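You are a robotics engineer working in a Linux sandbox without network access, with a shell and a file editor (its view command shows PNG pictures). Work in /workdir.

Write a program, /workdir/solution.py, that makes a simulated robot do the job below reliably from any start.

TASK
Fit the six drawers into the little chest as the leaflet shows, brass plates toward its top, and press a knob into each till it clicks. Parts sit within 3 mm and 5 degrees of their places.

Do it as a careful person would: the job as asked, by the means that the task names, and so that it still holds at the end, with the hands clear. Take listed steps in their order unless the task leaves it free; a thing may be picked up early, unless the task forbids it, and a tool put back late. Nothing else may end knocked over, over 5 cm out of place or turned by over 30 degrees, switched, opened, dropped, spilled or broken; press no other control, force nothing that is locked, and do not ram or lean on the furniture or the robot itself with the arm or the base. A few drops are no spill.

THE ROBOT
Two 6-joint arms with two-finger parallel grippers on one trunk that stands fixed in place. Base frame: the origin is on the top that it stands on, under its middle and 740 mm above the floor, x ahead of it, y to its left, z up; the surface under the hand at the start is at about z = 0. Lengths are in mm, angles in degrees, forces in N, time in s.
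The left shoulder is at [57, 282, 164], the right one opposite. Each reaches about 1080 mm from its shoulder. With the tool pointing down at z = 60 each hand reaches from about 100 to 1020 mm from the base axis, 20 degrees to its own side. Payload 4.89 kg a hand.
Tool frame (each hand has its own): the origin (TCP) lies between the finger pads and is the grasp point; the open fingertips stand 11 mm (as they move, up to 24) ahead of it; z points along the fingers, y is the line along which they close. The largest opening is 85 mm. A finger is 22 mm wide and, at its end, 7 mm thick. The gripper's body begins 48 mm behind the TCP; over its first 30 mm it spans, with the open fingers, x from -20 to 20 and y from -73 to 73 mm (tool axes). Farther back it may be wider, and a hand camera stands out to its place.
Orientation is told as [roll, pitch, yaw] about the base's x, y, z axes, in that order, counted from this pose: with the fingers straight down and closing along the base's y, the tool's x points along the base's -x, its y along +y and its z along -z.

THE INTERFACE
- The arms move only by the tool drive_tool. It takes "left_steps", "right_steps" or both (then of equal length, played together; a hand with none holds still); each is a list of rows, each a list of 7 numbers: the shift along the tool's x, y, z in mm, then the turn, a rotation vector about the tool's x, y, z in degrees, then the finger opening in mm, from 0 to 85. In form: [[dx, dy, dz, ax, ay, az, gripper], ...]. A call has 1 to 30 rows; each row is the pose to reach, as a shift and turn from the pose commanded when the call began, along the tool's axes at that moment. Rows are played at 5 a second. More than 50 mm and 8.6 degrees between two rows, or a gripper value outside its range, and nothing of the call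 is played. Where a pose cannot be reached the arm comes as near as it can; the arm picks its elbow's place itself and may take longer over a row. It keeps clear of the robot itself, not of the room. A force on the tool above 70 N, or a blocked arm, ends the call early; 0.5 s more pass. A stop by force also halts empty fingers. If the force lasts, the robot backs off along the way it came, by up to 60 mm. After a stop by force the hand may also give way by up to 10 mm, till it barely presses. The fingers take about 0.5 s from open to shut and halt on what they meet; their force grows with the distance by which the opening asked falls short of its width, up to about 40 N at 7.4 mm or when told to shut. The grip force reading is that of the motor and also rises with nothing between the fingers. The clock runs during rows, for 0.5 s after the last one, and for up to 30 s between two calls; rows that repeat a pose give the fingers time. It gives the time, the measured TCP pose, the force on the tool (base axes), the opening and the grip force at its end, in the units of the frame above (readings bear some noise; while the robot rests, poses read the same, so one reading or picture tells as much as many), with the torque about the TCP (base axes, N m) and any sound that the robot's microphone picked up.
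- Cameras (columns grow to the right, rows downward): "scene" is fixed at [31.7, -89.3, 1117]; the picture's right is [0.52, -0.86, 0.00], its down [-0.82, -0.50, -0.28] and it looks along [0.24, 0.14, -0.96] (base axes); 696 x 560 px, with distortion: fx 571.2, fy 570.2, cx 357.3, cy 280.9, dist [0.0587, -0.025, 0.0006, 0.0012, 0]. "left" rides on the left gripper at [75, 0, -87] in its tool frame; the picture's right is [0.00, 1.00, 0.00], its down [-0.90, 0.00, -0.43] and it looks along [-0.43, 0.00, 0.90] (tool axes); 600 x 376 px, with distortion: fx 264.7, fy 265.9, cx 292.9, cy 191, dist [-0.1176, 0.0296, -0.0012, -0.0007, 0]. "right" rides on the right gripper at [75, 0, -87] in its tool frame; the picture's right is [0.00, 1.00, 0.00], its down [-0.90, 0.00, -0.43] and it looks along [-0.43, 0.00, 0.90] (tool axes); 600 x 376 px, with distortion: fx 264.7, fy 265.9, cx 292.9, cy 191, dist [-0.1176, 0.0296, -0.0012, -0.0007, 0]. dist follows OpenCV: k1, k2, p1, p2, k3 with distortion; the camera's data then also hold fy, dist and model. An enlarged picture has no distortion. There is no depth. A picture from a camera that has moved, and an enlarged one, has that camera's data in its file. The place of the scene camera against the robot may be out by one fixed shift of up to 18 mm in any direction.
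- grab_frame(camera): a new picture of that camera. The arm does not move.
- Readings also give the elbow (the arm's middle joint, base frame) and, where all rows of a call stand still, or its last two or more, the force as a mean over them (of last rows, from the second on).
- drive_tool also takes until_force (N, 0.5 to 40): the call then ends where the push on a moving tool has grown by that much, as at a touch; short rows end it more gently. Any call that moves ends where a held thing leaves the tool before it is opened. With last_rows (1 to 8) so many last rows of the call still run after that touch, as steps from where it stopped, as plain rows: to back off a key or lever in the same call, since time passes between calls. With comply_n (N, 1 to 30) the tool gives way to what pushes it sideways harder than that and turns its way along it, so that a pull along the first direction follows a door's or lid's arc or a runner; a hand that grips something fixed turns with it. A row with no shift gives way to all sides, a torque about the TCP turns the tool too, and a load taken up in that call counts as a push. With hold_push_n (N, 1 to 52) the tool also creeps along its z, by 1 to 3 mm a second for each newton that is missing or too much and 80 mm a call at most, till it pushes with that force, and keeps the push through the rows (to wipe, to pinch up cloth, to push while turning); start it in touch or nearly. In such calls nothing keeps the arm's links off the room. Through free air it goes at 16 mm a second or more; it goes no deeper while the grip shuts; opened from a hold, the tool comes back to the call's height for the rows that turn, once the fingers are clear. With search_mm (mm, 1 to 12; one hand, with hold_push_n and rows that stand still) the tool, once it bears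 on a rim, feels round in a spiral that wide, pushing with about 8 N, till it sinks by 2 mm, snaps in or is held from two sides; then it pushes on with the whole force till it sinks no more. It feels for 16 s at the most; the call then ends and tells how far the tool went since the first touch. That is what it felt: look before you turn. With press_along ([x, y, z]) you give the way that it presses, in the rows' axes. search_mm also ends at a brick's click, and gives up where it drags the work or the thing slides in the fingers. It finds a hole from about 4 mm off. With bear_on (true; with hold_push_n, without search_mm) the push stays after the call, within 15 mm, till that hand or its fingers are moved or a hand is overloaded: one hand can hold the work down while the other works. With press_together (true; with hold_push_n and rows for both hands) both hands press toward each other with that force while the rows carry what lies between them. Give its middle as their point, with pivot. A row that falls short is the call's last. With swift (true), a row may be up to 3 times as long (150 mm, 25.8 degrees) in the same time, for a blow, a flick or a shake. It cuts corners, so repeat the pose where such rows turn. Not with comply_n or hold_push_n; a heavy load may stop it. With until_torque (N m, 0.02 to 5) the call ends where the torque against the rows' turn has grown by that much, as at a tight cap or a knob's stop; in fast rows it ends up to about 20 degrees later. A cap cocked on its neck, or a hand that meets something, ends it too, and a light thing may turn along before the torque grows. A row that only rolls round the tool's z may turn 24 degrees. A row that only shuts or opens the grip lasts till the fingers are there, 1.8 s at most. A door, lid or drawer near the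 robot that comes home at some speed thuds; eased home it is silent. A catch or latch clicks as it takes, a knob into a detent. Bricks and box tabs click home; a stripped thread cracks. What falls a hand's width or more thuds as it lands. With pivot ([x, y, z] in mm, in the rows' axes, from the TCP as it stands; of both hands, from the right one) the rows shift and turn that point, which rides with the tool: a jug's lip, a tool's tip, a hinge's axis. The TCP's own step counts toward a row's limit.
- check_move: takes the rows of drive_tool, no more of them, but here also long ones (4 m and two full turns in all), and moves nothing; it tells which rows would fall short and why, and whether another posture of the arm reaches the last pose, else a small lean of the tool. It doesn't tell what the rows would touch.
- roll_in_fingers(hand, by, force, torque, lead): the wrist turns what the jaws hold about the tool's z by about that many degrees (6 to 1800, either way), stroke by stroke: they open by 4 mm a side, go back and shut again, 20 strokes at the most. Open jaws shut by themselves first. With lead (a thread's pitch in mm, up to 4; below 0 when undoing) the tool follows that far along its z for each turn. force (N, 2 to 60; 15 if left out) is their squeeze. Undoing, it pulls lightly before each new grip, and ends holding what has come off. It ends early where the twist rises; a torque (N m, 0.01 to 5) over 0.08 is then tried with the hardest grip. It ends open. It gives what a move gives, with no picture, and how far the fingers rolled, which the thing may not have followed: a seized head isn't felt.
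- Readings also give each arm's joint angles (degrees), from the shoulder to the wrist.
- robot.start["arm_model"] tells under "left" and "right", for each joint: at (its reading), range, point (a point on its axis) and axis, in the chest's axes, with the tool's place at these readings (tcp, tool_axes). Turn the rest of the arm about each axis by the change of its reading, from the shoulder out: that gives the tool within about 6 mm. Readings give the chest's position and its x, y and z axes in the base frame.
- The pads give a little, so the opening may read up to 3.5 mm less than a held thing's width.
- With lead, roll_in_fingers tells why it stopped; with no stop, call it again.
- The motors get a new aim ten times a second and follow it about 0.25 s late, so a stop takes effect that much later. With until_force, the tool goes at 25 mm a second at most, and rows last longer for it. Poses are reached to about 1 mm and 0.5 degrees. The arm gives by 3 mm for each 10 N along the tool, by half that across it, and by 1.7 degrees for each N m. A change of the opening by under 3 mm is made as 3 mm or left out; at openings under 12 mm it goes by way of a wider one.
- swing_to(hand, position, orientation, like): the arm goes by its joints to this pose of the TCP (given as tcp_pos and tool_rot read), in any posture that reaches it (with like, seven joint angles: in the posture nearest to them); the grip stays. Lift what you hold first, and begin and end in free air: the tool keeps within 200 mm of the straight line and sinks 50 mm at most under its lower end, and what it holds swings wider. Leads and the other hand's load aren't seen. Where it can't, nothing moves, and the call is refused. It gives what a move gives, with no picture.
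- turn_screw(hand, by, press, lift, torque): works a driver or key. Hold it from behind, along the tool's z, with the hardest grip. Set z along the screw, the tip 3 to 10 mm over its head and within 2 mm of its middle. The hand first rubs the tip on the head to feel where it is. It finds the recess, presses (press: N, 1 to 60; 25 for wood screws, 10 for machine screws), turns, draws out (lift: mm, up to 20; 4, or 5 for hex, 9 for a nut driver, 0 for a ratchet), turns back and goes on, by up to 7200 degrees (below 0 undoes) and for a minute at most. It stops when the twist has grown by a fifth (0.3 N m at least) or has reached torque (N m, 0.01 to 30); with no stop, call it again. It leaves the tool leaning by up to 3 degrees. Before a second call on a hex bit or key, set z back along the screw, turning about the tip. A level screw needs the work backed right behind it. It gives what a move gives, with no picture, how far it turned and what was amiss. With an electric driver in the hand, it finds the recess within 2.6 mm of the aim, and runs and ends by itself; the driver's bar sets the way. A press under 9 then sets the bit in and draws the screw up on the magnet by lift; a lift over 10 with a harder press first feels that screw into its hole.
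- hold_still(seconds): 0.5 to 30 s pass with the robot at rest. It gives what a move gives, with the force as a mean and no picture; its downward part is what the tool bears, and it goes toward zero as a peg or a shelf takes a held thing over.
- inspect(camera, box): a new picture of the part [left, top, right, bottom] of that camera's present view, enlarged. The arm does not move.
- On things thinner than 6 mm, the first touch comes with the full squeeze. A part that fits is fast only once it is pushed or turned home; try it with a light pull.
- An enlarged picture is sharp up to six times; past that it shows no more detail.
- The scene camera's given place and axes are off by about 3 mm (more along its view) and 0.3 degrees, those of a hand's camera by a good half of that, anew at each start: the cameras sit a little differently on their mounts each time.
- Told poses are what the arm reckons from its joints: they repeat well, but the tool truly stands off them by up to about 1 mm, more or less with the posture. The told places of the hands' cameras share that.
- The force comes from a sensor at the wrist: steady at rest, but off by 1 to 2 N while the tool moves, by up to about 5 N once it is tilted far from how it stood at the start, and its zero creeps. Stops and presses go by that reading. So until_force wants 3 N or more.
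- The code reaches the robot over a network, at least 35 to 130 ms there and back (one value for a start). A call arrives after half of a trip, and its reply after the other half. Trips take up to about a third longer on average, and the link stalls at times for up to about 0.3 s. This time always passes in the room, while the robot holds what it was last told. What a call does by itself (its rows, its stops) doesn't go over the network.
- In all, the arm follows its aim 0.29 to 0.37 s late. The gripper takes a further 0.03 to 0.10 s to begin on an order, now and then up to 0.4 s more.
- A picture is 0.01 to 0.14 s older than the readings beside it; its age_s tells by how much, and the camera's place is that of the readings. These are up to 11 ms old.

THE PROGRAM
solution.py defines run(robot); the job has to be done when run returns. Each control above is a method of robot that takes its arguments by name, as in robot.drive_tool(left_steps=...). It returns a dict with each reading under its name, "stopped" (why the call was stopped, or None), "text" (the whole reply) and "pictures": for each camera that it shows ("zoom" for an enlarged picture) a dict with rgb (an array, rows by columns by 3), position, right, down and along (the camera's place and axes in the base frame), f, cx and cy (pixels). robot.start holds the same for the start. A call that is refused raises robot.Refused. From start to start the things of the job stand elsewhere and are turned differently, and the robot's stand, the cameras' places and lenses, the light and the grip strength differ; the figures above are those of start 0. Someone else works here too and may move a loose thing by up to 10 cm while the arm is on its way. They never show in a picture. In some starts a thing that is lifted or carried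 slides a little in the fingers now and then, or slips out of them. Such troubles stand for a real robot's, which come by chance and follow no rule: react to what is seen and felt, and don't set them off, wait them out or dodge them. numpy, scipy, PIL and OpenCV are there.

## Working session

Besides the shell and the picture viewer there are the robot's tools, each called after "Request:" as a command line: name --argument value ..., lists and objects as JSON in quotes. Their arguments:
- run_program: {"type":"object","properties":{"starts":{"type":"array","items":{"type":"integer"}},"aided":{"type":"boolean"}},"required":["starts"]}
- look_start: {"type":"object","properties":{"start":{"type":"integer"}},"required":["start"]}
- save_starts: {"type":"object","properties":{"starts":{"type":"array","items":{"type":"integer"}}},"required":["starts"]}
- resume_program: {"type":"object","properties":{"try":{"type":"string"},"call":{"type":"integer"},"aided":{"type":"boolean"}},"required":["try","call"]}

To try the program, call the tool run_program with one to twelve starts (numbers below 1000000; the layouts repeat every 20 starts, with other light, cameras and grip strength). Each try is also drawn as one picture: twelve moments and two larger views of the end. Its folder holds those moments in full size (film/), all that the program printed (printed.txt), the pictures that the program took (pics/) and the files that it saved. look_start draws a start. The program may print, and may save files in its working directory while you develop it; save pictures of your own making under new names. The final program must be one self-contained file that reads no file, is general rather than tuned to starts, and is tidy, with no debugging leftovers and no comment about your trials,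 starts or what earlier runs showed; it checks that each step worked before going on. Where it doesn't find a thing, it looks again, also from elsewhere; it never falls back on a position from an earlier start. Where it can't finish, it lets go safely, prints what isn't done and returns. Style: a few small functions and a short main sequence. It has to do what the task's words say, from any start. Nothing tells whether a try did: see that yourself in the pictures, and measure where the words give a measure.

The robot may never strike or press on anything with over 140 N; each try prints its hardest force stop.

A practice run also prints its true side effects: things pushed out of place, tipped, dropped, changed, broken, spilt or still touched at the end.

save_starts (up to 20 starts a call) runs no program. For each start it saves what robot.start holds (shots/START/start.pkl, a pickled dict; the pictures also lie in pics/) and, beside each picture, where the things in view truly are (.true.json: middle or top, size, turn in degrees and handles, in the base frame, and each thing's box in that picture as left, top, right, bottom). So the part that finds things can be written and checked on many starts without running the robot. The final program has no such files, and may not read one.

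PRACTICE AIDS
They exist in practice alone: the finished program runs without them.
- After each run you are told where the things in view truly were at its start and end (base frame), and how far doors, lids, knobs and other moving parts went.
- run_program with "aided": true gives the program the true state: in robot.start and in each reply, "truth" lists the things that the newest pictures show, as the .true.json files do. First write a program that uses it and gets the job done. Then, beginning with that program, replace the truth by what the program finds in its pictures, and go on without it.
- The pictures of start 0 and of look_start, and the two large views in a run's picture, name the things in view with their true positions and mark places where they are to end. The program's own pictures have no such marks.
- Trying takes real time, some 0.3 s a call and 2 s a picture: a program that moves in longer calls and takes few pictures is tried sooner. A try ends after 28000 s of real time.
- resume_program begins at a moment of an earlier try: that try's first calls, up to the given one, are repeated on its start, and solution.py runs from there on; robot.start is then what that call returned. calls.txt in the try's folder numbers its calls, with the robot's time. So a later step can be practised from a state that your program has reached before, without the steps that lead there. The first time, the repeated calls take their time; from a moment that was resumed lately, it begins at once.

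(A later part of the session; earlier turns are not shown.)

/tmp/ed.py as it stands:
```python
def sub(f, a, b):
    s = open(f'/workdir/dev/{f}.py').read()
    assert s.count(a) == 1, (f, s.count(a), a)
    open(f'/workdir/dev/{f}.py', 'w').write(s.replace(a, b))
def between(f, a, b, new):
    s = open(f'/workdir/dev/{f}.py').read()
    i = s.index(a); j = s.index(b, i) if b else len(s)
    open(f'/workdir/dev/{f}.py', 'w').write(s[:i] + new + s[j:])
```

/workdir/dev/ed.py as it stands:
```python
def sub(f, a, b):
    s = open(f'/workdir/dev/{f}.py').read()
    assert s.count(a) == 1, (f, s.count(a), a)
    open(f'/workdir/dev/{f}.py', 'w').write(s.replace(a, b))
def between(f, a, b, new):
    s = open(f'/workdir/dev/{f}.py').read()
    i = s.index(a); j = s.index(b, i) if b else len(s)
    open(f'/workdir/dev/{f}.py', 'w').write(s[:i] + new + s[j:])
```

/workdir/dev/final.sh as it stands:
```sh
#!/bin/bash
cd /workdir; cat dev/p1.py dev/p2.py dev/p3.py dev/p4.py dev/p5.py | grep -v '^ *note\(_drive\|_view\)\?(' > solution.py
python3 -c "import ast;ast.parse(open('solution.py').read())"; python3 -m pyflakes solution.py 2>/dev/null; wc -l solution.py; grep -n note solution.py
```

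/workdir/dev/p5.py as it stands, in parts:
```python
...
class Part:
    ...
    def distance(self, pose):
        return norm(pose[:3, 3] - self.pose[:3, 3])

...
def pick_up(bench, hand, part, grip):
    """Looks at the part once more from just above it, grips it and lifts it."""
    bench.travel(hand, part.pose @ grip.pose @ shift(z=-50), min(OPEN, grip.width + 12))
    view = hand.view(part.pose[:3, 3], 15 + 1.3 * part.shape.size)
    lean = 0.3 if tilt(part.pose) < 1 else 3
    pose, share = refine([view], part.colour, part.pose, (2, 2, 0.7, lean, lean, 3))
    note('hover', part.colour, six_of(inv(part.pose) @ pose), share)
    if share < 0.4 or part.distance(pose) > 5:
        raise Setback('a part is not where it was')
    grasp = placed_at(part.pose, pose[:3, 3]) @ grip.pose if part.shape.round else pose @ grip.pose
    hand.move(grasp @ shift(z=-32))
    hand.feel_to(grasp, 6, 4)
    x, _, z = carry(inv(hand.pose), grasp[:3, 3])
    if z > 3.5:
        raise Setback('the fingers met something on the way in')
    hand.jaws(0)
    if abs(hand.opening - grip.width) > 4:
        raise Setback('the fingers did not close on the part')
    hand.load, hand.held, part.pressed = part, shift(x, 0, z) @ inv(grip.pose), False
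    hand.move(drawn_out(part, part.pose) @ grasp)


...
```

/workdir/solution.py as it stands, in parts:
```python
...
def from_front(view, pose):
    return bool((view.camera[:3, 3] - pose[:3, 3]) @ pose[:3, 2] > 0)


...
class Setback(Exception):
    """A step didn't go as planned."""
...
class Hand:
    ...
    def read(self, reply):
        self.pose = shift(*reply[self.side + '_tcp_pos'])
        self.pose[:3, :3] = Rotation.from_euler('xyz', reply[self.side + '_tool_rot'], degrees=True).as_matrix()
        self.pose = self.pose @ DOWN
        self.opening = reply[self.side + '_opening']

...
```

```bash
cd /workdir; python3 - <<'EOF'
exec(open('dev/ed.py').read())
sub('p5',"""    if share < 0.4 or part.distance(pose) > 5:
        raise Setback('a part is not where it was')""","""    least_share = 0.4 if from_front(view, pose) else 0.25       # from behind, much of the outline is hidden
    if share < least_share or part.distance(pose) > 5:
        raise Setback('a part is not where it was')""")
EOF
grep -n least_share dev/p5.py; dev/final.sh; awk 'length>120' solution.py | wc -l; sed -n 1,330p solution.py
```

```text
461:    least_share = 0.4 if from_front(view, pose) else 0.25       # from behind, much of the outline is hidden
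462:    if share < least_share or part.distance(pose) > 5:
1439 solution.py
0
"""Fit six drawers into the little chest as its leaflet shows and press a knob into each.

The hand cameras find the chest, read the leaflet and locate each part by fitting its outline to the pictures.
Each part is then picked, measured in the fingers, felt into its place and checked; one that has moved or fallen
is looked for again and, if need be, regripped.

Lengths are in mm and angles in degrees; poses are 4x4 matrices in the base frame.
"""
from contextlib import suppress
from dataclasses import dataclass, replace
from functools import cache, cached_property
from itertools import chain, islice, pairwise, permutations, product

import cv2
import numpy as np
from numpy.linalg import inv, norm
from scipy.ndimage import gaussian_filter1d
from scipy.optimize import least_squares
from scipy.spatial.transform import Rotation


# ---------------------------------------------------------------- poses

def shift(x=0, y=0, z=0):
    pose = np.eye(4)
    pose[:3, 3] = x, y, z
    return pose


def turn(x=0, y=0, z=0):
    """The pose of a rotation vector."""
    pose = np.eye(4)
    pose[:3, :3] = cv2.Rodrigues(np.radians([x, y, z], dtype=float))[0]
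    return pose


def step(six):
    """The pose of a shift and a rotation vector; six_of undoes it."""
    return shift(*six[:3]) @ turn(*six[3:])


def six_of(pose):
    return np.r_[pose[:3, 3], Rotation.from_matrix(pose[:3, :3]).as_rotvec(degrees=True)]


def carry(pose, points):
    """Points given in the pose's frame, in the frame outside."""
    return np.asarray(points, float) @ pose[:3, :3].T + pose[:3, 3]


def placed_at(pose, point):
    return shift(*(point - pose[:3, 3])) @ pose


def level(pose):
    """The pose with its z straight up."""
    return shift(*pose[:3, 3]) @ turn(z=bearing(pose[:, 0]))


def bearing(vector):
    return np.degrees(np.arctan2(vector[1], vector[0]))


def tilt(pose):
    return np.degrees(np.arccos(np.clip(pose[2, 2], -1, 1)))


def wrap(angle):
    return (angle + 180) % 360 - 180


DOWN = np.diag([-1.0, 1, -1, 1])


def tool(point, yaw=0, lean=0):
    """A tool pose; a positive lean raises the camera's side."""
    return shift(*point) @ turn(z=yaw) @ turn(y=lean) @ DOWN


# ---------------------------------------------------------------- the kit

def block(xs, ys, zs):
    """The corners of a box."""
    return np.array(list(product(xs, ys, zs)), float)


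def lathe(*rings):
    """Points on circles (height, radius) about the z axis."""
    angles = np.radians(np.arange(0, 360, 12))
    return np.array([(r * np.cos(a), r * np.sin(a), z) for z, r in rings for a in angles])


@dataclass(eq=False)
class Shape:
    """A part as convex pieces. In its place, its z points out of the chest and its x to the chest's top."""
    painted: list       # the pieces in the part's colour
    marks: list         # other colours on its front
    bare: list          # plain wood behind the painted pieces
    middle: float       # z of the middle of the paint
    size: float         # how far the paint reaches from there
    round: bool

    @cached_property
    def points(self):
        return np.concatenate(self.painted + self.bare)


HOLE = lathe((0, 3.35))
BRASS = block((13.5, 20.5), (-12, 12), [0.5])
FRONT = block((-25.5, 25.5), (-28.5, 28.5), (-10, 0))
FACE = FRONT[FRONT[:, 2] == 0]
BODY = block((-22.6, 22.6), (-25.5, 25.5), (-72, -10))
WALLS = [BODY[BODY[:, 0] < 0], BODY[BODY[:, 1] < 0], BODY[BODY[:, 1] > 0], BODY[BODY[:, 2] < -10]]
DRAWER = Shape([FRONT], [HOLE, BRASS], WALLS, middle=-5, size=39, round=False)

HEAD = lathe((-8.3, 4.7), (-4.4, 10), (3.8, 10), (5.5, 8), (6.7, 3.5))
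COLLAR = lathe((-14, 6.85), (-11.8, 6.85), (-8.3, 4.7))
PEG = lathe((-21.7, 2), (-20.5, 3), (-14, 3))
KNOB = Shape([HEAD, COLLAR], [], [PEG], middle=-1.5, size=14, round=True)

# The chest's frame lies in the middle of its rim; the board and the racks are fixed to it.
RIM_Z, BOARD_Z = 86, 15
CELL = block((-23.25, 23.25), (-26.25, 26.25), [0])
CELLS = [shift(x, y) for x in (-26.75, 26.75) for y in (0, 59.5, -59.5)]       # the lower row first
DRAWER_IN_CELL, KNOB_IN_DRAWER = shift(z=10), shift(z=14)
SLOTS = [shift(-34.5, side * y, -45) for side in (-1, 1) for y in (200, 270, 340)]
FULL_CHEST = block((-57, 66), (-95, 95), (-71, 10))
OVER_CHEST = block((-57, 57), (-93, 93), (0, 90))       # where a dropped drawer may stand
BOARD = block((-100, 251), (-430, 430), (-86, -71))
FIXTURES = [BOARD,
            block((-57, 57), (-93, 93), (-71, 0)),          # carcass
            block((57, 66), (-99, 99), (-71, 6)),           # cornice
            block((-77, -57), (-85, 85), (-71, -2)),        # feet
            block((-38, 38), (-104, 104), (-71, -52)),      # cradle
            block((-70, 76), (-58, 58), (-71, -52)),
            block((-53, -16), (182, 358), (-71, -59)),      # racks
            block((-53, -16), (-358, -182), (-71, -59))]

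# The leaflet's frame lies in the middle of its view from above, with x up the sheet.
SHEET = block((-70, 232), (-78, 350), (-10, 2))
WALL = block((165, 600), (-2000, 2000), (-100, 2000))      # behind it
SHEET_SLOPE, PANEL_Z = 63, 61

# Colours as (log red/green, log blue/green), with grey at zero.
PAINTS = dict(blue=(-0.32, 0.30), purple=(0.26, 0.34), pink=(0.36, 0.04),
              red=(0.81, -0.08), yellow=(0.24, -0.88), green=(-0.16, -0.39))
TINTS = dict(PAINTS, knob=(0.42, -0.21), wood=(0.27, -0.38))


# ---------------------------------------------------------------- pictures

def tints_of(rgb):
    """Each pixel's colour apart from its brightness."""
    rgb = cv2.GaussianBlur(rgb, (0, 0), 0.8)
    levels = np.log(rgb + 2) - 0.1 * np.log(270 - rgb)      # undoes the fading of bright tones
    return levels[..., [0, 2]] - levels[..., 1:2]


def colour_cast(views):
    """A camera's cast, from the wooden board that fills much of these views."""
    tints = np.concatenate([tints_of(view.rgb).reshape(-1, 2) for view in views])
    wood = np.array(TINTS['wood'])
    for radius in (0.25, 0.15, 0.1, 0.1):
        wood = np.median(tints[norm(tints - wood, axis=1) < radius], axis=0)
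    return wood - TINTS['wood']


def fill(mask, pixels, value):
    """Paints the convex hull of the pixels."""
    hull = cv2.convexHull(np.rint(np.clip(pixels, -9999, 9999) * 16).astype(np.int32))
    cv2.fillConvexPoly(mask, hull, value, cv2.LINE_8, 4)


def sample(image, pixels):
    flat = pixels.reshape(len(pixels), -1, 2).astype(np.float32)
    values = cv2.remap(image, flat, None, cv2.INTER_LINEAR, borderMode=cv2.BORDER_REPLICATE)
    return values.reshape(pixels.shape[:-1] + image.shape[2:])


@dataclass(eq=False)
class View:
    """An undistorted picture and its camera."""
    rgb: np.ndarray
    camera: np.ndarray
    focal: float
    centre: np.ndarray
    cast: np.ndarray
    blockers: list      # convex pieces that stand in front of the scene
    whites: list = ()   # convex pieces that are known to be white

    def project(self, points):
        local = (points - self.camera[:3, 3]) @ self.camera[:3, :3]
        return self.centre + self.focal * local[..., :2] / np.maximum(local[..., 2:], 1)

    def ray(self, pixel):
        way = self.camera[:3, :3] @ np.r_[(pixel - self.centre) / self.focal, 1]
        return way / norm(way)

    def at_height(self, pixel, z):
        way = self.ray(pixel)
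        return self.camera[:3, 3] + way * (z - self.camera[2, 3]) / way[2]

    def scale(self, point):
        """Pixels for each mm at this point."""
        return self.focal / ((point - self.camera[:3, 3]) @ self.camera[:3, 2])

    def around(self, point, half, size=96):
        """A small square cut-out that reaches `half` mm from the point."""
        zoom = size / (2 * half * self.scale(point))
        offset = size / 2 - zoom * self.project(point)
        rgb = cv2.GaussianBlur(self.rgb, (0, 0), max(0.3, 0.4 / zoom))
        rgb = cv2.warpAffine(rgb, np.c_[zoom * np.eye(2), offset], (size, size))
        return replace(self, rgb=rgb, focal=zoom * self.focal, centre=zoom * self.centre + offset)

    def masking(self, pieces):
        return replace(self, blockers=self.blockers + pieces)

    def flattened(self, image, plane, size):
        """The image as it lies on the plane's x and y, one mm to a pixel, centred on its origin."""
        x, y = np.meshgrid(np.arange(size[0]) - size[0] // 2, np.arange(size[1]) - size[1] // 2)
        pixels = self.project(carry(plane, np.stack([x, y, 0 * x], axis=-1)))
        return cv2.remap(image, np.float32(pixels), None, cv2.INTER_LINEAR)

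    def covered(self, pieces):
        """1 where these convex pieces are."""
        mask = np.zeros(self.rgb.shape[:2], np.float32)
        for piece in pieces:
            fill(mask, self.project(piece), 1)
        return mask

    @cached_property
    def free(self):
        """1 where the scene is seen."""
        return self.rgb.any(axis=2) * (1 - self.covered(self.blockers))

    @cached_property
    def glare(self):
        return np.clip((self.rgb.min(axis=2) - 215) / 20, 0, 1)

    @cached_property
    def shade(self):
        return -np.log(cv2.GaussianBlur(self.rgb.mean(axis=2), (0, 0), 0.8) + 4)

    @cached_property
    def tints(self):
        return tints_of(self.rgb) - np.float32(self.cast)

    @cached_property
    def shares(self):
        """For each known colour, how likely it is that a pixel has it."""
        tints = self.tints
        cost = dict(grey=(norm(tints - np.float32([0.02, -0.03]), axis=2) / 0.075) ** 2)
        for name, (red, blue) in TINTS.items():
            strength = np.hypot(red, blue)
            along = tints @ np.float32([red, blue]) / strength ** 2
            across = tints @ np.float32([-blue, red]) / strength
            slack = dict(pink=0.3, knob=0.3, wood=0.35).get(name, 0.2)
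            cost[name] = (across / (0.045 + 0.04 * strength)) ** 2 + ((along - 1) / slack) ** 2
        odds = {name: np.exp(-value / 2).astype(np.float32) for name, value in cost.items()}
        total = sum(odds.values()) + 0.002
        shares = {name: value / total * self.free for name, value in odds.items()}
        washed_out = self.glare * self.free * (1 - self.covered(self.whites))      # befalls the palest paint
        return dict(shares, pink=np.maximum(shares['pink'], washed_out))

    def blobs(self, colour):
        """(pixel, area) of the patches of this colour."""
        mask = cv2.morphologyEx(np.uint8(self.shares[colour] > 0.5), cv2.MORPH_OPEN, np.ones((3, 3)))
        _, _, stats, pixels = cv2.connectedComponentsWithStats(mask)
        return list(zip(pixels[1:], stats[1:, cv2.CC_STAT_AREA]))


# ---------------------------------------------------------------- poses from edges

def outline(view, pose, piece, spacing=6):
    """Points on the outline of a convex piece, and their outward normals in the picture."""
    pixels = view.project(carry(pose, piece))
    ring = cv2.convexHull(np.float32(pixels), returnPoints=False)[:, 0]
    ring = np.r_[ring, ring[0]]
    sides = np.diff(pixels[ring], axis=0)
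    run = np.r_[0, np.cumsum(norm(sides, axis=1) + 1e-6)]
    count = int(np.clip(run[-1] / spacing, 12, 120))
    at = (np.arange(count) + 0.5) * run[-1] / count
    along = sides[np.searchsorted(run, at) - 1]
    normals = along[:, ::-1] * [1, -1] / (norm(along, axis=1, keepdims=True) + 1e-6)
    return np.stack([np.interp(at, run, piece[ring, axis]) for axis in range(3)], axis=1), normals


def nearest_edges(view, pixels, normals, reach, cue):
    """The best edge within reach along each normal, and its weight. The cue is higher on its inside."""
    steps = np.arange(-reach - 4, reach + 4.1, 0.5)
    lines = pixels[:, None] + normals[:, None] * steps[:, None]
    band = lines[:, :, None] + (normals[:, ::-1] * [1, -1])[:, None, None] * np.arange(-2, 3)[:, None]
    slope = norm(gaussian_filter1d(np.sqrt(sample(view.rgb, band).mean(axis=2) + 2), 2, axis=1, order=1), axis=2)
    merit = slope * (slope >= np.roll(slope, 1, 1)) * (slope >= np.roll(slope, -1, 1)) * (abs(steps) <= reach)
    if cue is not None:
        cues = sample(cue, band).mean(axis=2)
        merit *= np.clip(2 * (np.roll(cues, 6, 1) - np.roll(cues, -6, 1)), 0, 1)
    rows = np.arange(len(pixels))
    best = np.clip((merit * np.exp(-(steps / reach) ** 2 / 2)).argmax(axis=1), 1, len(steps) - 2)
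    before, peak, after = (slope[rows, best + k] for k in (-1, 0, 1))
    offset = steps[best] + np.clip(0.25 * (after - before) / (2 * peak - before - after + 1e-9), -0.5, 0.5)
    return pixels + normals * offset[:, None], np.clip(merit[rows, best] / 0.08 - 0.25, 0, 1)


def match_edges(view, pose, features, reach):
    """Model points, found edge points, normals and weights; each feature hides those after it."""
    free = cv2.erode(view.free, np.ones((5, 5)), borderValue=0)
    matches = []
    for piece, cue in features:
        points, normals = outline(view, pose, piece)
        pixels = view.project(carry(pose, points))
        seen = sample(free, pixels[:, None])[:, 0] > 0.99
        found, weights = nearest_edges(view, pixels, normals, max(2, reach * view.scale(pose[:3, 3])), cue)
        matches.append([values[seen] for values in (points, found, normals, weights)])
        fill(free, view.project(carry(pose, piece)), 0)
    return [np.concatenate(values) for values in zip(*matches)]


def fit_edges(views, features, pose_in, spread, reaches):
    """The changes, each within about its spread, that lay the features on the pictures' edges.

    pose_in(changes, view) gives the model's pose and features(view, pose) its (piece, cue) pairs.
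    Also returns the share of the outline that has an edge under it.
    """
    spread = np.array(spread, float)
    units = np.zeros(len(spread))

    def misses(units, view, points, found, normals):
        pose = pose_in(units * spread, view)
        return ((view.project(carry(pose, points)) - found) * normals).sum(axis=1) / view.scale(pose[:3, 3])
```

Request:
run_program --starts '[302,304,306,308,310,311,314,316,318,321,325,329]' --aided false

```text
start 302: the program ran to its end; ended at 536 s after 358 calls; force stops 0; side effects: none; picture: runs/018_start302/film.png
truly, at the start (base frame, mm): small red drawer middle [283.0, -244.0, 51.0], turned 133.0 degrees; small yellow drawer middle [417.0, 438.0, 51.0], turned -2.0 degrees; small green drawer middle [374.0, -274.0, 51.0], turned 118.0 degrees; small blue drawer middle [410.0, 293.0, 51.0], turned 96.0 degrees; small purple drawer middle [298.0, 348.0, 51.0], turned 143.0 degrees; small pink drawer middle [416.0, -128.0, 51.0], turned -157.0 degrees; small wooden knob middle [215.0, 275.0, 33.0], turned -90.0 degrees; small wooden knob middle [215.0, 345.0, 33.0], turned -90.0 degrees; small wooden knob middle [215.0, 415.0, 33.0], turned -90.0 degrees; small wooden knob middle [215.0, -125.0, 33.0], turned -90.0 degrees; small wooden knob middle [215.0, -195.0, 33.0], turned -90.0 degrees; small wooden knob middle [215.0, -265.0, 33.0], turned -90.0 degrees; chest leaflet middle [615.0, 11.0, 133.0], turned -90.0 degrees; chest carrying board middle [325.0, 75.0, 14.0], turned -90.0 degrees; little chest middle [246.0, 75.0, 54.0], turned -90.0 degrees
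truly, at the end (base frame, mm): small red drawer middle [276.0, 135.0, 60.0], turned -90.0 degrees; small yellow drawer middle [277.0, 75.0, 60.0], turned -90.0 degrees; small green drawer middle [277.0, 17.0, 60.0], turned -90.0 degrees; small blue drawer middle [224.0, 133.0, 60.0], turned -89.0 degrees; small purple drawer middle [224.0, 75.0, 60.0], turned -90.0 degrees; small pink drawer middle [224.0, 16.0, 60.0], turned -90.0 degrees; small wooden knob middle [224.0, 75.0, 102.0], turned -88.0 degrees; small wooden knob middle [224.0, 133.0, 102.0], turned -89.0 degrees; small wooden knob middle [276.0, 135.0, 102.0], turned -120.0 degrees; small wooden knob middle [277.0, 75.0, 102.0], turned -62.0 degrees; small wooden knob middle [224.0, 16.0, 102.0], turned -63.0 degrees; small wooden knob middle [277.0, 17.0, 102.0], turned -63.0 degrees

start 304: the program ran to its end; ended at 497 s after 348 calls; force stops 0; side effects: none; picture: runs/018_start304/film.png
truly, at the start (base frame, mm): small red drawer middle [368.0, -240.0, 51.0], turned 8.0 degrees; small yellow drawer middle [395.0, 347.0, 51.0], turned -128.0 degrees; small green drawer middle [348.0, -320.0, 51.0], turned -124.0 degrees; small blue drawer middle [382.0, -93.0, 51.0], turned 39.0 degrees; small purple drawer middle [293.0, 447.0, 51.0], turned -64.0 degrees; small pink drawer middle [386.0, 109.0, 51.0], turned 115.0 degrees; small wooden knob middle [215.0, 275.0, 33.0], turned -90.0 degrees; small wooden knob middle [215.0, 345.0, 33.0], turned -90.0 degrees; small wooden knob middle [215.0, 415.0, 33.0], turned -90.0 degrees; small wooden knob middle [215.0, -125.0, 33.0], turned -90.0 degrees; small wooden knob middle [215.0, -195.0, 33.0], turned -90.0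 degrees; small wooden knob middle [215.0, -265.0, 33.0], turned -90.0 degrees; chest leaflet middle [613.0, 45.0, 133.0], turned -90.0 degrees; chest carrying board middle [325.0, 75.0, 14.0], turned -90.0 degrees; little chest middle [246.0, 75.0, 54.0], turned -90.0 degrees
truly, at the end (base frame, mm): small red drawer middle [277.0, 135.0, 60.0], turned -90.0 degrees; small yellow drawer middle [276.0, 75.0, 60.0], turned -90.0 degrees; small green drawer middle [276.0, 16.0, 60.0], turned -90.0 degrees; small blue drawer middle [223.0, 135.0, 60.0], turned -90.0 degrees; small purple drawer middle [223.0, 76.0, 60.0], turned -90.0 degrees; small pink drawer middle [222.0, 16.0, 60.0], turned -90.0 degrees; small wooden knob middle [223.0, 76.0, 102.0], turned -90.0 degrees; small wooden knob middle [223.0, 135.0, 102.0], turned -90.0 degrees; small wooden knob middle [277.0, 135.0, 102.0], turned -119.0 degrees; small wooden knob middle [276.0, 75.0, 102.0], turned -61.0 degrees; small wooden knob middle [276.0, 16.0, 102.0], turned -61.0 degrees; small wooden knob middle [222.0, 16.0, 102.0], turned -61.0 degrees

start 306: the program ran to its end; ended at 554 s after 382 calls; force stops 0; side effects: none; picture: runs/018_start306/film.png
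truly, at the start (base frame, mm): small red drawer middle [392.0, -215.0, 51.0], turned 53.0 degrees; small yellow drawer middle [418.0, 458.0, 51.0], turned -69.0 degrees; small green drawer middle [370.0, -314.0, 51.0], turned 175.0 degrees; small blue drawer middle [348.0, 263.0, 51.0], turned -125.0 degrees; small purple drawer middle [306.0, 455.0, 51.0], turned 82.0 degrees; small pink drawer middle [372.0, 128.0, 51.0], turned 26.0 degrees; small wooden knob middle [215.0, 275.0, 33.0], turned -90.0 degrees; small wooden knob middle [215.0, 345.0, 33.0], turned -90.0 degrees; small wooden knob middle [215.0, 415.0, 33.0], turned -90.0 degrees; small wooden knob middle [215.0, -125.0, 33.0], turned -90.0 degrees; small wooden knob middle [215.0, -195.0, 33.0], turned -90.0 degrees; small wooden knob middle [215.0, -265.0, 33.0], turned -90.0 degrees; chest leaflet middle [610.0, 75.0, 133.0], turned -90.0 degrees; chest carrying board middle [325.0, 75.0, 14.0], turned -90.0 degrees; little chest middle [246.0, 75.0, 54.0], turned -90.0 degrees
truly, at the end (base frame, mm): small red drawer middle [275.0, 135.0, 60.0], turned -90.0 degrees; small yellow drawer middle [275.0, 75.0, 60.0], turned -90.0 degrees; small green drawer middle [276.0, 17.0, 60.0], turned -90.0 degrees; small blue drawer middle [222.0, 134.0, 60.0], turned -90.0 degrees; small purple drawer middle [223.0, 76.0, 60.0], turned -90.0 degrees; small pink drawer middle [223.0, 17.0, 60.0], turned -90.0 degrees; small wooden knob middle [223.0, 76.0, 102.0], turned -89.0 degrees; small wooden knob middle [275.0, 135.0, 102.0], turned -90.0 degrees; small wooden knob middle [222.0, 134.0, 102.0], turned -111.0 degrees; small wooden knob middle [275.0, 75.0, 102.0], turned -64.0 degrees; small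 wooden knob middle [276.0, 17.0, 102.0], turned -62.0 degrees; small wooden knob middle [223.0, 17.0, 102.0], turned -61.0 degrees

start 308: the program ran to its end; ended at 553 s after 370 calls; force stops 0; side effects: none; picture: runs/018_start308/film.png
truly, at the start (base frame, mm): small red drawer middle [268.0, -281.0, 51.0], turned 84.0 degrees; small yellow drawer middle [420.0, 279.0, 51.0], turned 32.0 degrees; small green drawer middle [326.0, -401.0, 51.0], turned -46.0 degrees; small blue drawer middle [370.0, 176.0, 51.0], turned -175.0 degrees; small purple drawer middle [362.0, 420.0, 51.0], turned 172.0 degrees; small pink drawer middle [413.0, 71.0, 51.0], turned 161.0 degrees; small wooden knob middle [215.0, 225.0, 33.0], turned -90.0 degrees; small wooden knob middle [215.0, 295.0, 33.0], turned -90.0 degrees; small wooden knob middle [215.0, 365.0, 33.0], turned -90.0 degrees; small wooden knob middle [215.0, -175.0, 33.0], turned -90.0 degrees; small wooden knob middle [215.0, -245.0, 33.0], turned -90.0 degrees; small wooden knob middle [215.0, -315.0, 33.0], turned -90.0 degrees; chest leaflet middle [610.0, 25.0, 133.0], turned -90.0 degrees; chest carrying board middle [325.0, 25.0, 14.0], turned -90.0 degrees; little chest middle [246.0, 25.0, 54.0], turned -90.0 degrees
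truly, at the end (base frame, mm): small red drawer middle [276.0, 83.0, 60.0], turned -90.0 degrees; small yellow drawer middle [276.0, 25.0, 60.0], turned -90.0 degrees; small green drawer middle [276.0, -34.0, 60.0], turned -90.0 degrees; small blue drawer middle [222.0, 83.0, 60.0], turned -90.0 degrees; small purple drawer middle [223.0, 25.0, 60.0], turned -89.0 degrees; small pink drawer middle [224.0, -34.0, 60.0], turned -90.0 degrees; small wooden knob middle [276.0, 25.0, 102.0], turned -86.0 degrees; small wooden knob middle [276.0, 83.0, 102.0], turned -86.0 degrees; small wooden knob middle [222.0, 83.0, 102.0], turned -86.0 degrees; small wooden knob middle [223.0, 25.0, 102.0], turned -61.0 degrees; small wooden knob middle [224.0, -34.0, 102.0], turned -17.0 degrees; small wooden knob middle [276.0, -34.0, 102.0], turned -92.0 degrees

start 310: the program ran to its end; ended at 538 s after 377 calls; force stops 0; side effects: none; picture: runs/018_start310/film.png
truly, at the start (base frame, mm): small red drawer middle [350.0, -399.0, 51.0], turned 30.0 degrees; small yellow drawer middle [350.0, 219.0, 51.0], turned 1.0 degrees; small green drawer middle [440.0, -410.0, 51.0], turned 13.0 degrees; small blue drawer middle [465.0, 176.0, 51.0], turned -69.0 degrees; small purple drawer middle [407.0, 361.0, 51.0], turned -122.0 degrees; small pink drawer middle [442.0, -185.0, 51.0], turned 69.0 degrees; small wooden knob middle [265.0, 175.0, 33.0], turned -90.0 degrees; small wooden knob middle [265.0, 245.0, 33.0], turned -90.0 degrees; small wooden knob middle [265.0, 315.0, 33.0], turned -90.0 degrees; small wooden knob middle [265.0, -225.0, 33.0], turned -90.0 degrees; small wooden knob middle [265.0, -295.0, 33.0], turned -90.0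 degrees; small wooden knob middle [265.0, -365.0, 33.0], turned -90.0 degrees; chest leaflet middle [664.0, -5.0, 133.0], turned -89.0 degrees; chest carrying board middle [375.0, -25.0, 14.0], turned -90.0 degrees; little chest middle [296.0, -25.0, 54.0], turned -90.0 degrees
truly, at the end (base frame, mm): small red drawer middle [326.0, 35.0, 60.0], turned -90.0 degrees; small yellow drawer middle [326.0, -24.0, 60.0], turned -90.0 degrees; small green drawer middle [326.0, -84.0, 60.0], turned -90.0 degrees; small blue drawer middle [273.0, 35.0, 60.0], turned -90.0 degrees; small purple drawer middle [272.0, -25.0, 60.0], turned -90.0 degrees; small pink drawer middle [273.0, -83.0, 60.0], turned -89.0 degrees; small wooden knob middle [326.0, -24.0, 102.0], turned -88.0 degrees; small wooden knob middle [273.0, 35.0, 102.0], turned -120.0 degrees; small wooden knob middle [326.0, 35.0, 102.0], turned -120.0 degrees; small wooden knob middle [272.0, -25.0, 102.0], turned -90.0 degrees; small wooden knob middle [326.0, -84.0, 102.0], turned -60.0 degrees; small wooden knob middle [273.0, -83.0, 102.0], turned -59.0 degrees

start 311: the program ran to its end; ended at 511 s after 353 calls; force stops 0; side effects: none; picture: runs/018_start311/film.png
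truly, at the start (base frame, mm): small red drawer middle [374.0, -259.0, 51.0], turned -127.0 degrees; small yellow drawer middle [458.0, 336.0, 51.0], turned 10.0 degrees; small green drawer middle [403.0, -370.0, 51.0], turned -134.0 degrees; small blue drawer middle [478.0, 87.0, 51.0], turned 116.0 degrees; small purple drawer middle [374.0, 272.0, 51.0], turned 109.0 degrees; small pink drawer middle [430.0, -135.0, 51.0], turned -9.0 degrees; small wooden knob middle [265.0, 225.0, 33.0], turned -90.0 degrees; small wooden knob middle [265.0, 295.0, 33.0], turned -90.0 degrees; small wooden knob middle [265.0, 365.0, 33.0], turned -90.0 degrees; small wooden knob middle [265.0, -175.0, 33.0], turned -90.0 degrees; small wooden knob middle [265.0, -245.0, 33.0], turned -90.0 degrees; small wooden knob middle [265.0, -315.0, 33.0], turned -90.0 degrees; chest leaflet middle [660.0, 25.0, 133.0], turned -90.0 degrees; chest carrying board middle [375.0, 25.0, 14.0], turned -90.0 degrees; little chest middle [296.0, 25.0, 54.0], turned -90.0 degrees
truly, at the end (base frame, mm): small red drawer middle [325.0, 84.0, 60.0], turned -89.0 degrees; small yellow drawer middle [327.0, 26.0, 60.0], turned -89.0 degrees; small green drawer middle [327.0, -34.0, 60.0], turned -90.0 degrees; small blue drawer middle [272.0, 83.0, 60.0], turned -89.0 degrees; small purple drawer middle [273.0, 24.0, 60.0], turned -89.0 degrees; small pink drawer middle [275.0, -35.0, 60.0], turned -89.0 degrees; small wooden knob middle [327.0, 26.0, 102.0], turned -88.0 degrees; small wooden knob middle [325.0, 84.0, 102.0], turned -120.0 degrees; small wooden knob middle [272.0, 83.0, 102.0], turned -119.0 degrees; small wooden knob middle [273.0, 24.0, 102.0], turned -61.0 degrees;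 small wooden knob middle [327.0, -34.0, 102.0], turned -60.0 degrees; small wooden knob middle [275.0, -35.0, 102.0], turned -60.0 degrees

start 314: the program ran to its end; ended at 506 s after 349 calls; force stops 0; side effects: none; picture: runs/018_start314/film.png
truly, at the start (base frame, mm): small red drawer middle [411.0, -211.0, 51.0], turned 26.0 degrees; small yellow drawer middle [446.0, 311.0, 51.0], turned 172.0 degrees; small green drawer middle [473.0, -321.0, 51.0], turned -42.0 degrees; small blue drawer middle [431.0, -76.0, 51.0], turned 39.0 degrees; small purple drawer middle [412.0, 407.0, 51.0], turned -157.0 degrees; small pink drawer middle [472.0, 159.0, 51.0], turned -126.0 degrees; small wooden knob middle [265.0, 225.0, 33.0], turned -90.0 degrees; small wooden knob middle [265.0, 295.0, 33.0], turned -90.0 degrees; small wooden knob middle [265.0, 365.0, 33.0], turned -90.0 degrees; small wooden knob middle [265.0, -175.0, 33.0], turned -90.0 degrees; small wooden knob middle [265.0, -245.0, 33.0], turned -90.0 degrees; small wooden knob middle [265.0, -315.0, 33.0], turned -90.0 degrees; chest leaflet middle [661.0, 58.0, 133.0], turned -90.0 degrees; little chest middle [296.0, 25.0, 54.0], turned -90.0 degrees; chest carrying board middle [375.0, 25.0, 14.0], turned -90.0 degrees
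truly, at the end (base frame, mm): small red drawer middle [326.0, 84.0, 60.0], turned -90.0 degrees; small yellow drawer middle [327.0, 25.0, 60.0], turned -90.0 degrees; small green drawer middle [328.0, -34.0, 60.0], turned -90.0 degrees; small blue drawer middle [274.0, 83.0, 60.0], turned -90.0 degrees; small purple drawer middle [274.0, 24.0, 60.0], turned -90.0 degrees; small pink drawer middle [275.0, -35.0, 60.0], turned -90.0 degrees; small wooden knob middle [274.0, 24.0, 102.0], turned -119.0 degrees; small wooden knob middle [274.0, 83.0, 102.0], turned -120.0 degrees; small wooden knob middle [326.0, 84.0, 102.0], turned -120.0 degrees; small wooden knob middle [327.0, 25.0, 102.0], turned -91.0 degrees; small wooden knob middle [328.0, -34.0, 102.0], turned -60.0 degrees; small wooden knob middle [275.0, -35.0, 102.0], turned -59.0 degrees

start 316: the program ran to its end; ended at 631 s after 436 calls; force stops 0; side effects: none; picture: runs/018_start316/film.png
truly, at the start (base frame, mm): small red drawer middle [353.0, -337.0, 51.0], turned -179.0 degrees; small yellow drawer middle [453.0, 323.0, 51.0], turned 164.0 degrees; small green drawer middle [469.0, -317.0, 51.0], turned -121.0 degrees; small blue drawer middle [404.0, -62.0, 51.0], turned 94.0 degrees; small purple drawer middle [326.0, 388.0, 51.0], turned 10.0 degrees; small pink drawer middle [464.0, -191.0, 51.0], turned -71.0 degrees; small wooden knob middle [265.0, 175.0, 33.0], turned -90.0 degrees; small wooden knob middle [265.0, 245.0, 33.0], turned -90.0 degrees; small wooden knob middle [265.0, 315.0, 33.0], turned -90.0 degrees; small wooden knob middle [265.0, -225.0, 33.0], turned -90.0 degrees; small wooden knob middle [265.0, -295.0, 33.0], turned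 -90.0 degrees; small wooden knob middle [265.0, -365.0, 33.0], turned -90.0 degrees; little chest middle [296.0, -25.0, 54.0], turned -90.0 degrees; chest carrying board middle [375.0, -25.0, 14.0], turned -90.0 degrees; chest leaflet middle [667.0, -10.0, 133.0], turned -90.0 degrees
truly, at the end (base frame, mm): small red drawer middle [327.0, 33.0, 60.0], turned -90.0 degrees; small yellow drawer middle [328.0, -26.0, 60.0], turned -90.0 degrees; small green drawer middle [327.0, -84.0, 60.0], turned -90.0 degrees; small blue drawer middle [275.0, 33.0, 60.0], turned -90.0 degrees; small purple drawer middle [274.0, -26.0, 60.0], turned -90.0 degrees; small pink drawer middle [275.0, -84.0, 60.0], turned -90.0 degrees; small wooden knob middle [274.0, -26.0, 102.0], turned -120.0 degrees; small wooden knob middle [327.0, 33.0, 102.0], turned -110.0 degrees; small wooden knob middle [275.0, 33.0, 102.0], turned -121.0 degrees; small wooden knob middle [328.0, -26.0, 102.0], turned -93.0 degrees; small wooden knob middle [275.0, -84.0, 102.0], turned -54.0 degrees; small wooden knob middle [327.0, -84.0, 102.0], turned -59.0 degrees

start 318: the program ran to its end; ended at 520 s after 364 calls; force stops 0; side effects: none; picture: runs/018_start318/film.png
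truly, at the start (base frame, mm): small red drawer middle [296.0, -376.0, 51.0], turned 44.0 degrees; small yellow drawer middle [414.0, 326.0, 51.0], turned 177.0 degrees; small green drawer middle [417.0, -347.0, 51.0], turned 17.0 degrees; small blue drawer middle [371.0, 176.0, 51.0], turned -133.0 degrees; small purple drawer middle [295.0, 322.0, 51.0], turned -113.0 degrees; small pink drawer middle [417.0, -48.0, 51.0], turned -57.0 degrees; small wooden knob middle [215.0, 175.0, 33.0], turned -90.0 degrees; small wooden knob middle [215.0, 245.0, 33.0], turned -90.0 degrees; small wooden knob middle [215.0, 315.0, 33.0], turned -90.0 degrees; small wooden knob middle [215.0, -225.0, 33.0], turned -90.0 degrees; small wooden knob middle [215.0, -295.0, 33.0], turned -90.0 degrees; small wooden knob middle [215.0, -365.0, 33.0], turned -90.0 degrees; chest leaflet middle [610.0, -25.0, 133.0], turned -90.0 degrees
truly, at the end (base frame, mm): small red drawer middle [276.0, 34.0, 60.0], turned -89.0 degrees; small yellow drawer middle [277.0, -25.0, 60.0], turned -89.0 degrees; small green drawer middle [278.0, -84.0, 60.0], turned -89.0 degrees; small blue drawer middle [222.0, 33.0, 60.0], turned -89.0 degrees; small purple drawer middle [224.0, -26.0, 60.0], turned -89.0 degrees; small pink drawer middle [225.0, -84.0, 60.0], turned -89.0 degrees; small wooden knob middle [277.0, -25.0, 102.0], turned -119.0 degrees; small wooden knob middle [222.0, 33.0, 102.0], turned -151.0 degrees; small wooden knob middle [276.0, 34.0, 102.0], turned -89.0 degrees; small wooden knob middle [224.0, -26.0, 102.0], turned -61.0 degrees; small wooden knob middle [278.0, -84.0, 102.0], turned -91.0 degrees; small wooden knob middle [225.0, -84.0, 102.0], turned -91.0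 degrees

start 321: the program ran to its end; ended at 654 s after 463 calls; force stops 0; side effects: none; picture: runs/018_start321/film.png
truly, at the start (base frame, mm): small red drawer middle [458.0, -362.0, 51.0], turned 52.0 degrees; small yellow drawer middle [356.0, 532.0, 24.0], turned -9.0 degrees; small green drawer middle [354.0, -377.0, 51.0], turned -17.0 degrees; small blue drawer middle [421.0, 24.0, 51.0], turned 86.0 degrees; small purple drawer middle [469.0, 321.0, 51.0], turned 9.0 degrees; small pink drawer middle [361.0, -164.0, 51.0], turned 70.0 degrees; small wooden knob middle [265.0, 225.0, 33.0], turned -90.0 degrees; small wooden knob middle [265.0, 295.0, 33.0], turned -90.0 degrees; small wooden knob middle [265.0, 365.0, 33.0], turned -90.0 degrees; small wooden knob middle [265.0, -175.0, 33.0], turned -90.0 degrees; small wooden knob middle [265.0, -245.0, 33.0], turned -90.0 degrees; small wooden knob middle [265.0, -315.0, 33.0], turned -90.0 degrees; chest leaflet middle [660.0, 25.0, 133.0], turned -90.0 degrees; chest carrying board middle [375.0, 25.0, 14.0], turned -90.0 degrees; little chest middle [296.0, 25.0, 54.0], turned -90.0 degrees
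truly, at the end (base frame, mm): small red drawer middle [326.0, 84.0, 60.0], turned -89.0 degrees; small yellow drawer middle [326.0, 26.0, 60.0], turned -89.0 degrees; small green drawer middle [328.0, -34.0, 60.0], turned -89.0 degrees; small blue drawer middle [273.0, 83.0, 60.0], turned -89.0 degrees; small purple drawer middle [274.0, 24.0, 60.0], turned -89.0 degrees; small pink drawer middle [274.0, -34.0, 60.0], turned -89.0 degrees; small wooden knob middle [274.0, 24.0, 102.0], turned -88.0 degrees; small wooden knob middle [326.0, 84.0, 102.0], turned -120.0 degrees; small wooden knob middle [273.0, 83.0, 102.0], turned -120.0 degrees; small wooden knob middle [326.0, 26.0, 102.0], turned -90.0 degrees; small wooden knob middle [328.0, -34.0, 102.0], turned -60.0 degrees; small wooden knob middle [274.0, -34.0, 102.0], turned -59.0 degrees

start 325: the program ran to its end; ended at 538 s after 358 calls; force stops 0; side effects: none; picture: runs/018_start325/film.png
truly, at the start (base frame, mm): small red drawer middle [386.0, -264.0, 51.0], turned 158.0 degrees; small yellow drawer middle [413.0, 276.0, 51.0], turned 86.0 degrees; small green drawer middle [420.0, -353.0, 51.0], turned 124.0 degrees; small blue drawer middle [383.0, 108.0, 51.0], turned 45.0 degrees; small purple drawer middle [349.0, 396.0, 51.0], turned -168.0 degrees; small pink drawer middle [396.0, -14.0, 51.0], turned 167.0 degrees; small wooden knob middle [215.0, 225.0, 33.0], turned -90.0 degrees; small wooden knob middle [215.0, 295.0, 33.0], turned -90.0 degrees; small wooden knob middle [215.0, 365.0, 33.0], turned -90.0 degrees; small wooden knob middle [215.0, -175.0, 33.0], turned -90.0 degrees; small wooden knob middle [215.0, -245.0, 33.0], turned -90.0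 degrees; small wooden knob middle [215.0, -315.0, 33.0], turned -90.0 degrees; chest leaflet middle [610.0, 25.0, 133.0], turned -90.0 degrees; chest carrying board middle [325.0, 25.0, 14.0], turned -90.0 degrees; little chest middle [246.0, 25.0, 54.0], turned -90.0 degrees
truly, at the end (base frame, mm): small red drawer middle [275.0, 85.0, 60.0], turned -90.0 degrees; small yellow drawer middle [276.0, 25.0, 60.0], turned -90.0 degrees; small green drawer middle [277.0, -33.0, 60.0], turned -90.0 degrees; small blue drawer middle [223.0, 84.0, 60.0], turned -89.0 degrees; small purple drawer middle [223.0, 26.0, 60.0], turned -90.0 degrees; small pink drawer middle [224.0, -33.0, 60.0], turned -90.0 degrees; small wooden knob middle [276.0, 25.0, 102.0], turned -88.0 degrees; small wooden knob middle [275.0, 85.0, 102.0], turned -88.0 degrees; small wooden knob middle [223.0, 84.0, 102.0], turned -89.0 degrees; small wooden knob middle [223.0, 26.0, 102.0], turned -60.0 degrees; small wooden knob middle [277.0, -33.0, 102.0], turned -59.0 degrees; small wooden knob middle [224.0, -33.0, 102.0], turned -60.0 degrees

start 329: the program ran to its end; ended at 513 s after 361 calls; force stops 0; side effects: none; picture: runs/018_start329/film.png
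truly, at the start (base frame, mm): small red drawer middle [340.0, -277.0, 51.0], turned -176.0 degrees; small yellow drawer middle [345.0, 275.0, 51.0], turned -66.0 degrees; small green drawer middle [366.0, -360.0, 51.0], turned -137.0 degrees; small blue drawer middle [472.0, -49.0, 51.0], turned -31.0 degrees; small purple drawer middle [370.0, 413.0, 51.0], turned -97.0 degrees; small pink drawer middle [475.0, -193.0, 51.0], turned -36.0 degrees; small wooden knob middle [265.0, 225.0, 33.0], turned -90.0 degrees; small wooden knob middle [265.0, 295.0, 33.0], turned -90.0 degrees; small wooden knob middle [265.0, 365.0, 33.0], turned -90.0 degrees; small wooden knob middle [265.0, -175.0, 33.0], turned -90.0 degrees; small wooden knob middle [265.0, -245.0, 33.0], turned -90.0 degrees; small wooden knob middle [265.0, -315.0, 33.0], turned -90.0 degrees; chest leaflet middle [660.0, 25.0, 133.0], turned -90.0 degrees; little chest middle [296.0, 25.0, 54.0], turned -90.0 degrees; chest carrying board middle [375.0, 25.0, 14.0], turned -90.0 degrees
truly, at the end (base frame, mm): small red drawer middle [326.0, 84.0, 60.0], turned -90.0 degrees; small yellow drawer middle [327.0, 26.0, 60.0], turned -90.0 degrees; small green drawer middle [327.0, -33.0, 60.0], turned -90.0 degrees; small blue drawer middle [274.0, 84.0, 60.0], turned -90.0 degrees; small purple drawer middle [274.0, 25.0, 60.0], turned -90.0 degrees; small pink drawer middle [275.0, -34.0, 60.0], turned -90.0 degrees; small wooden knob middle [327.0, 26.0, 102.0], turned -89.0 degrees; small wooden knob middle [326.0, 84.0, 102.0], turned -119.0 degrees; small wooden knob middle [274.0, 84.0, 102.0], turned -120.0 degrees; small wooden knob middle [274.0, 25.0, 102.0], turned -61.0 degrees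; small wooden knob middle [275.0, -34.0, 102.0], turned -59.0 degrees; small wooden knob middle [327.0, -33.0, 102.0], turned -59.0 degrees
```

```bash
cd /workdir; for d in runs/018_start*; do echo "== $d: printed $(wc -c < $d/printed.txt) bytes: $(head -c 300 $d/printed.txt)"; cmp $d/solution.py solution.py; done; head -30 runs/018_start316/calls.txt | cut -c1-250; grep -il "thud\|left the\|leaves\|slip" runs/018_start*/calls.txt; sed -n '/^def run(/,$p' solution.py
```

```text
== runs/018_start302: printed 0 bytes: 
== runs/018_start304: printed 0 bytes: 
== runs/018_start306: printed 0 bytes: 
== runs/018_start308: printed 0 bytes: 
== runs/018_start310: printed 0 bytes: 
== runs/018_start311: printed 0 bytes: 
== runs/018_start314: printed 0 bytes: 
== runs/018_start316: printed 0 bytes: 
== runs/018_start318: printed 0 bytes: 
== runs/018_start321: printed 0 bytes: 
== runs/018_start325: printed 0 bytes: 
== runs/018_start329: printed 0 bytes: 
1 1.1 s drive_tool
2 2.2 s drive_tool
3 2.3 s check_move
4 5.0 s drive_tool
5 5.1 s check_move
6 8.0 s drive_tool
7 8.1 s inspect
8 8.1 s inspect
9 8.3 s check_move
10 11.4 s drive_tool
11 11.5 s check_move
12 14.8 s drive_tool
13 14.9 s inspect
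14 14.9 s inspect
15 17.1 s check_move
16 17.2 s check_move
17 20.3 s drive_tool
18 20.4 s inspect
19 20.5 s check_move
20 20.6 s check_move
21 24.7 s drive_tool
22 24.7 s inspect
23 24.9 s check_move
24 24.9 s check_move
25 29.9 s drive_tool
26 31.2 s drive_tool
27 31.2 s inspect
28 32.0 s check_move
29 36.5 s drive_tool
30 36.8 s check_move
def run(robot):
    bench = Bench(robot)
    try:
        assemble(bench)
    except (Setback, robot.Refused) as trouble:
        print(f'Not done: the chest is not assembled, as {trouble}.')
    make_safe(bench)
    for hand in bench.hands:
        with suppress(Setback):
            bench.travel(hand, hand.lookout, OPEN)
```

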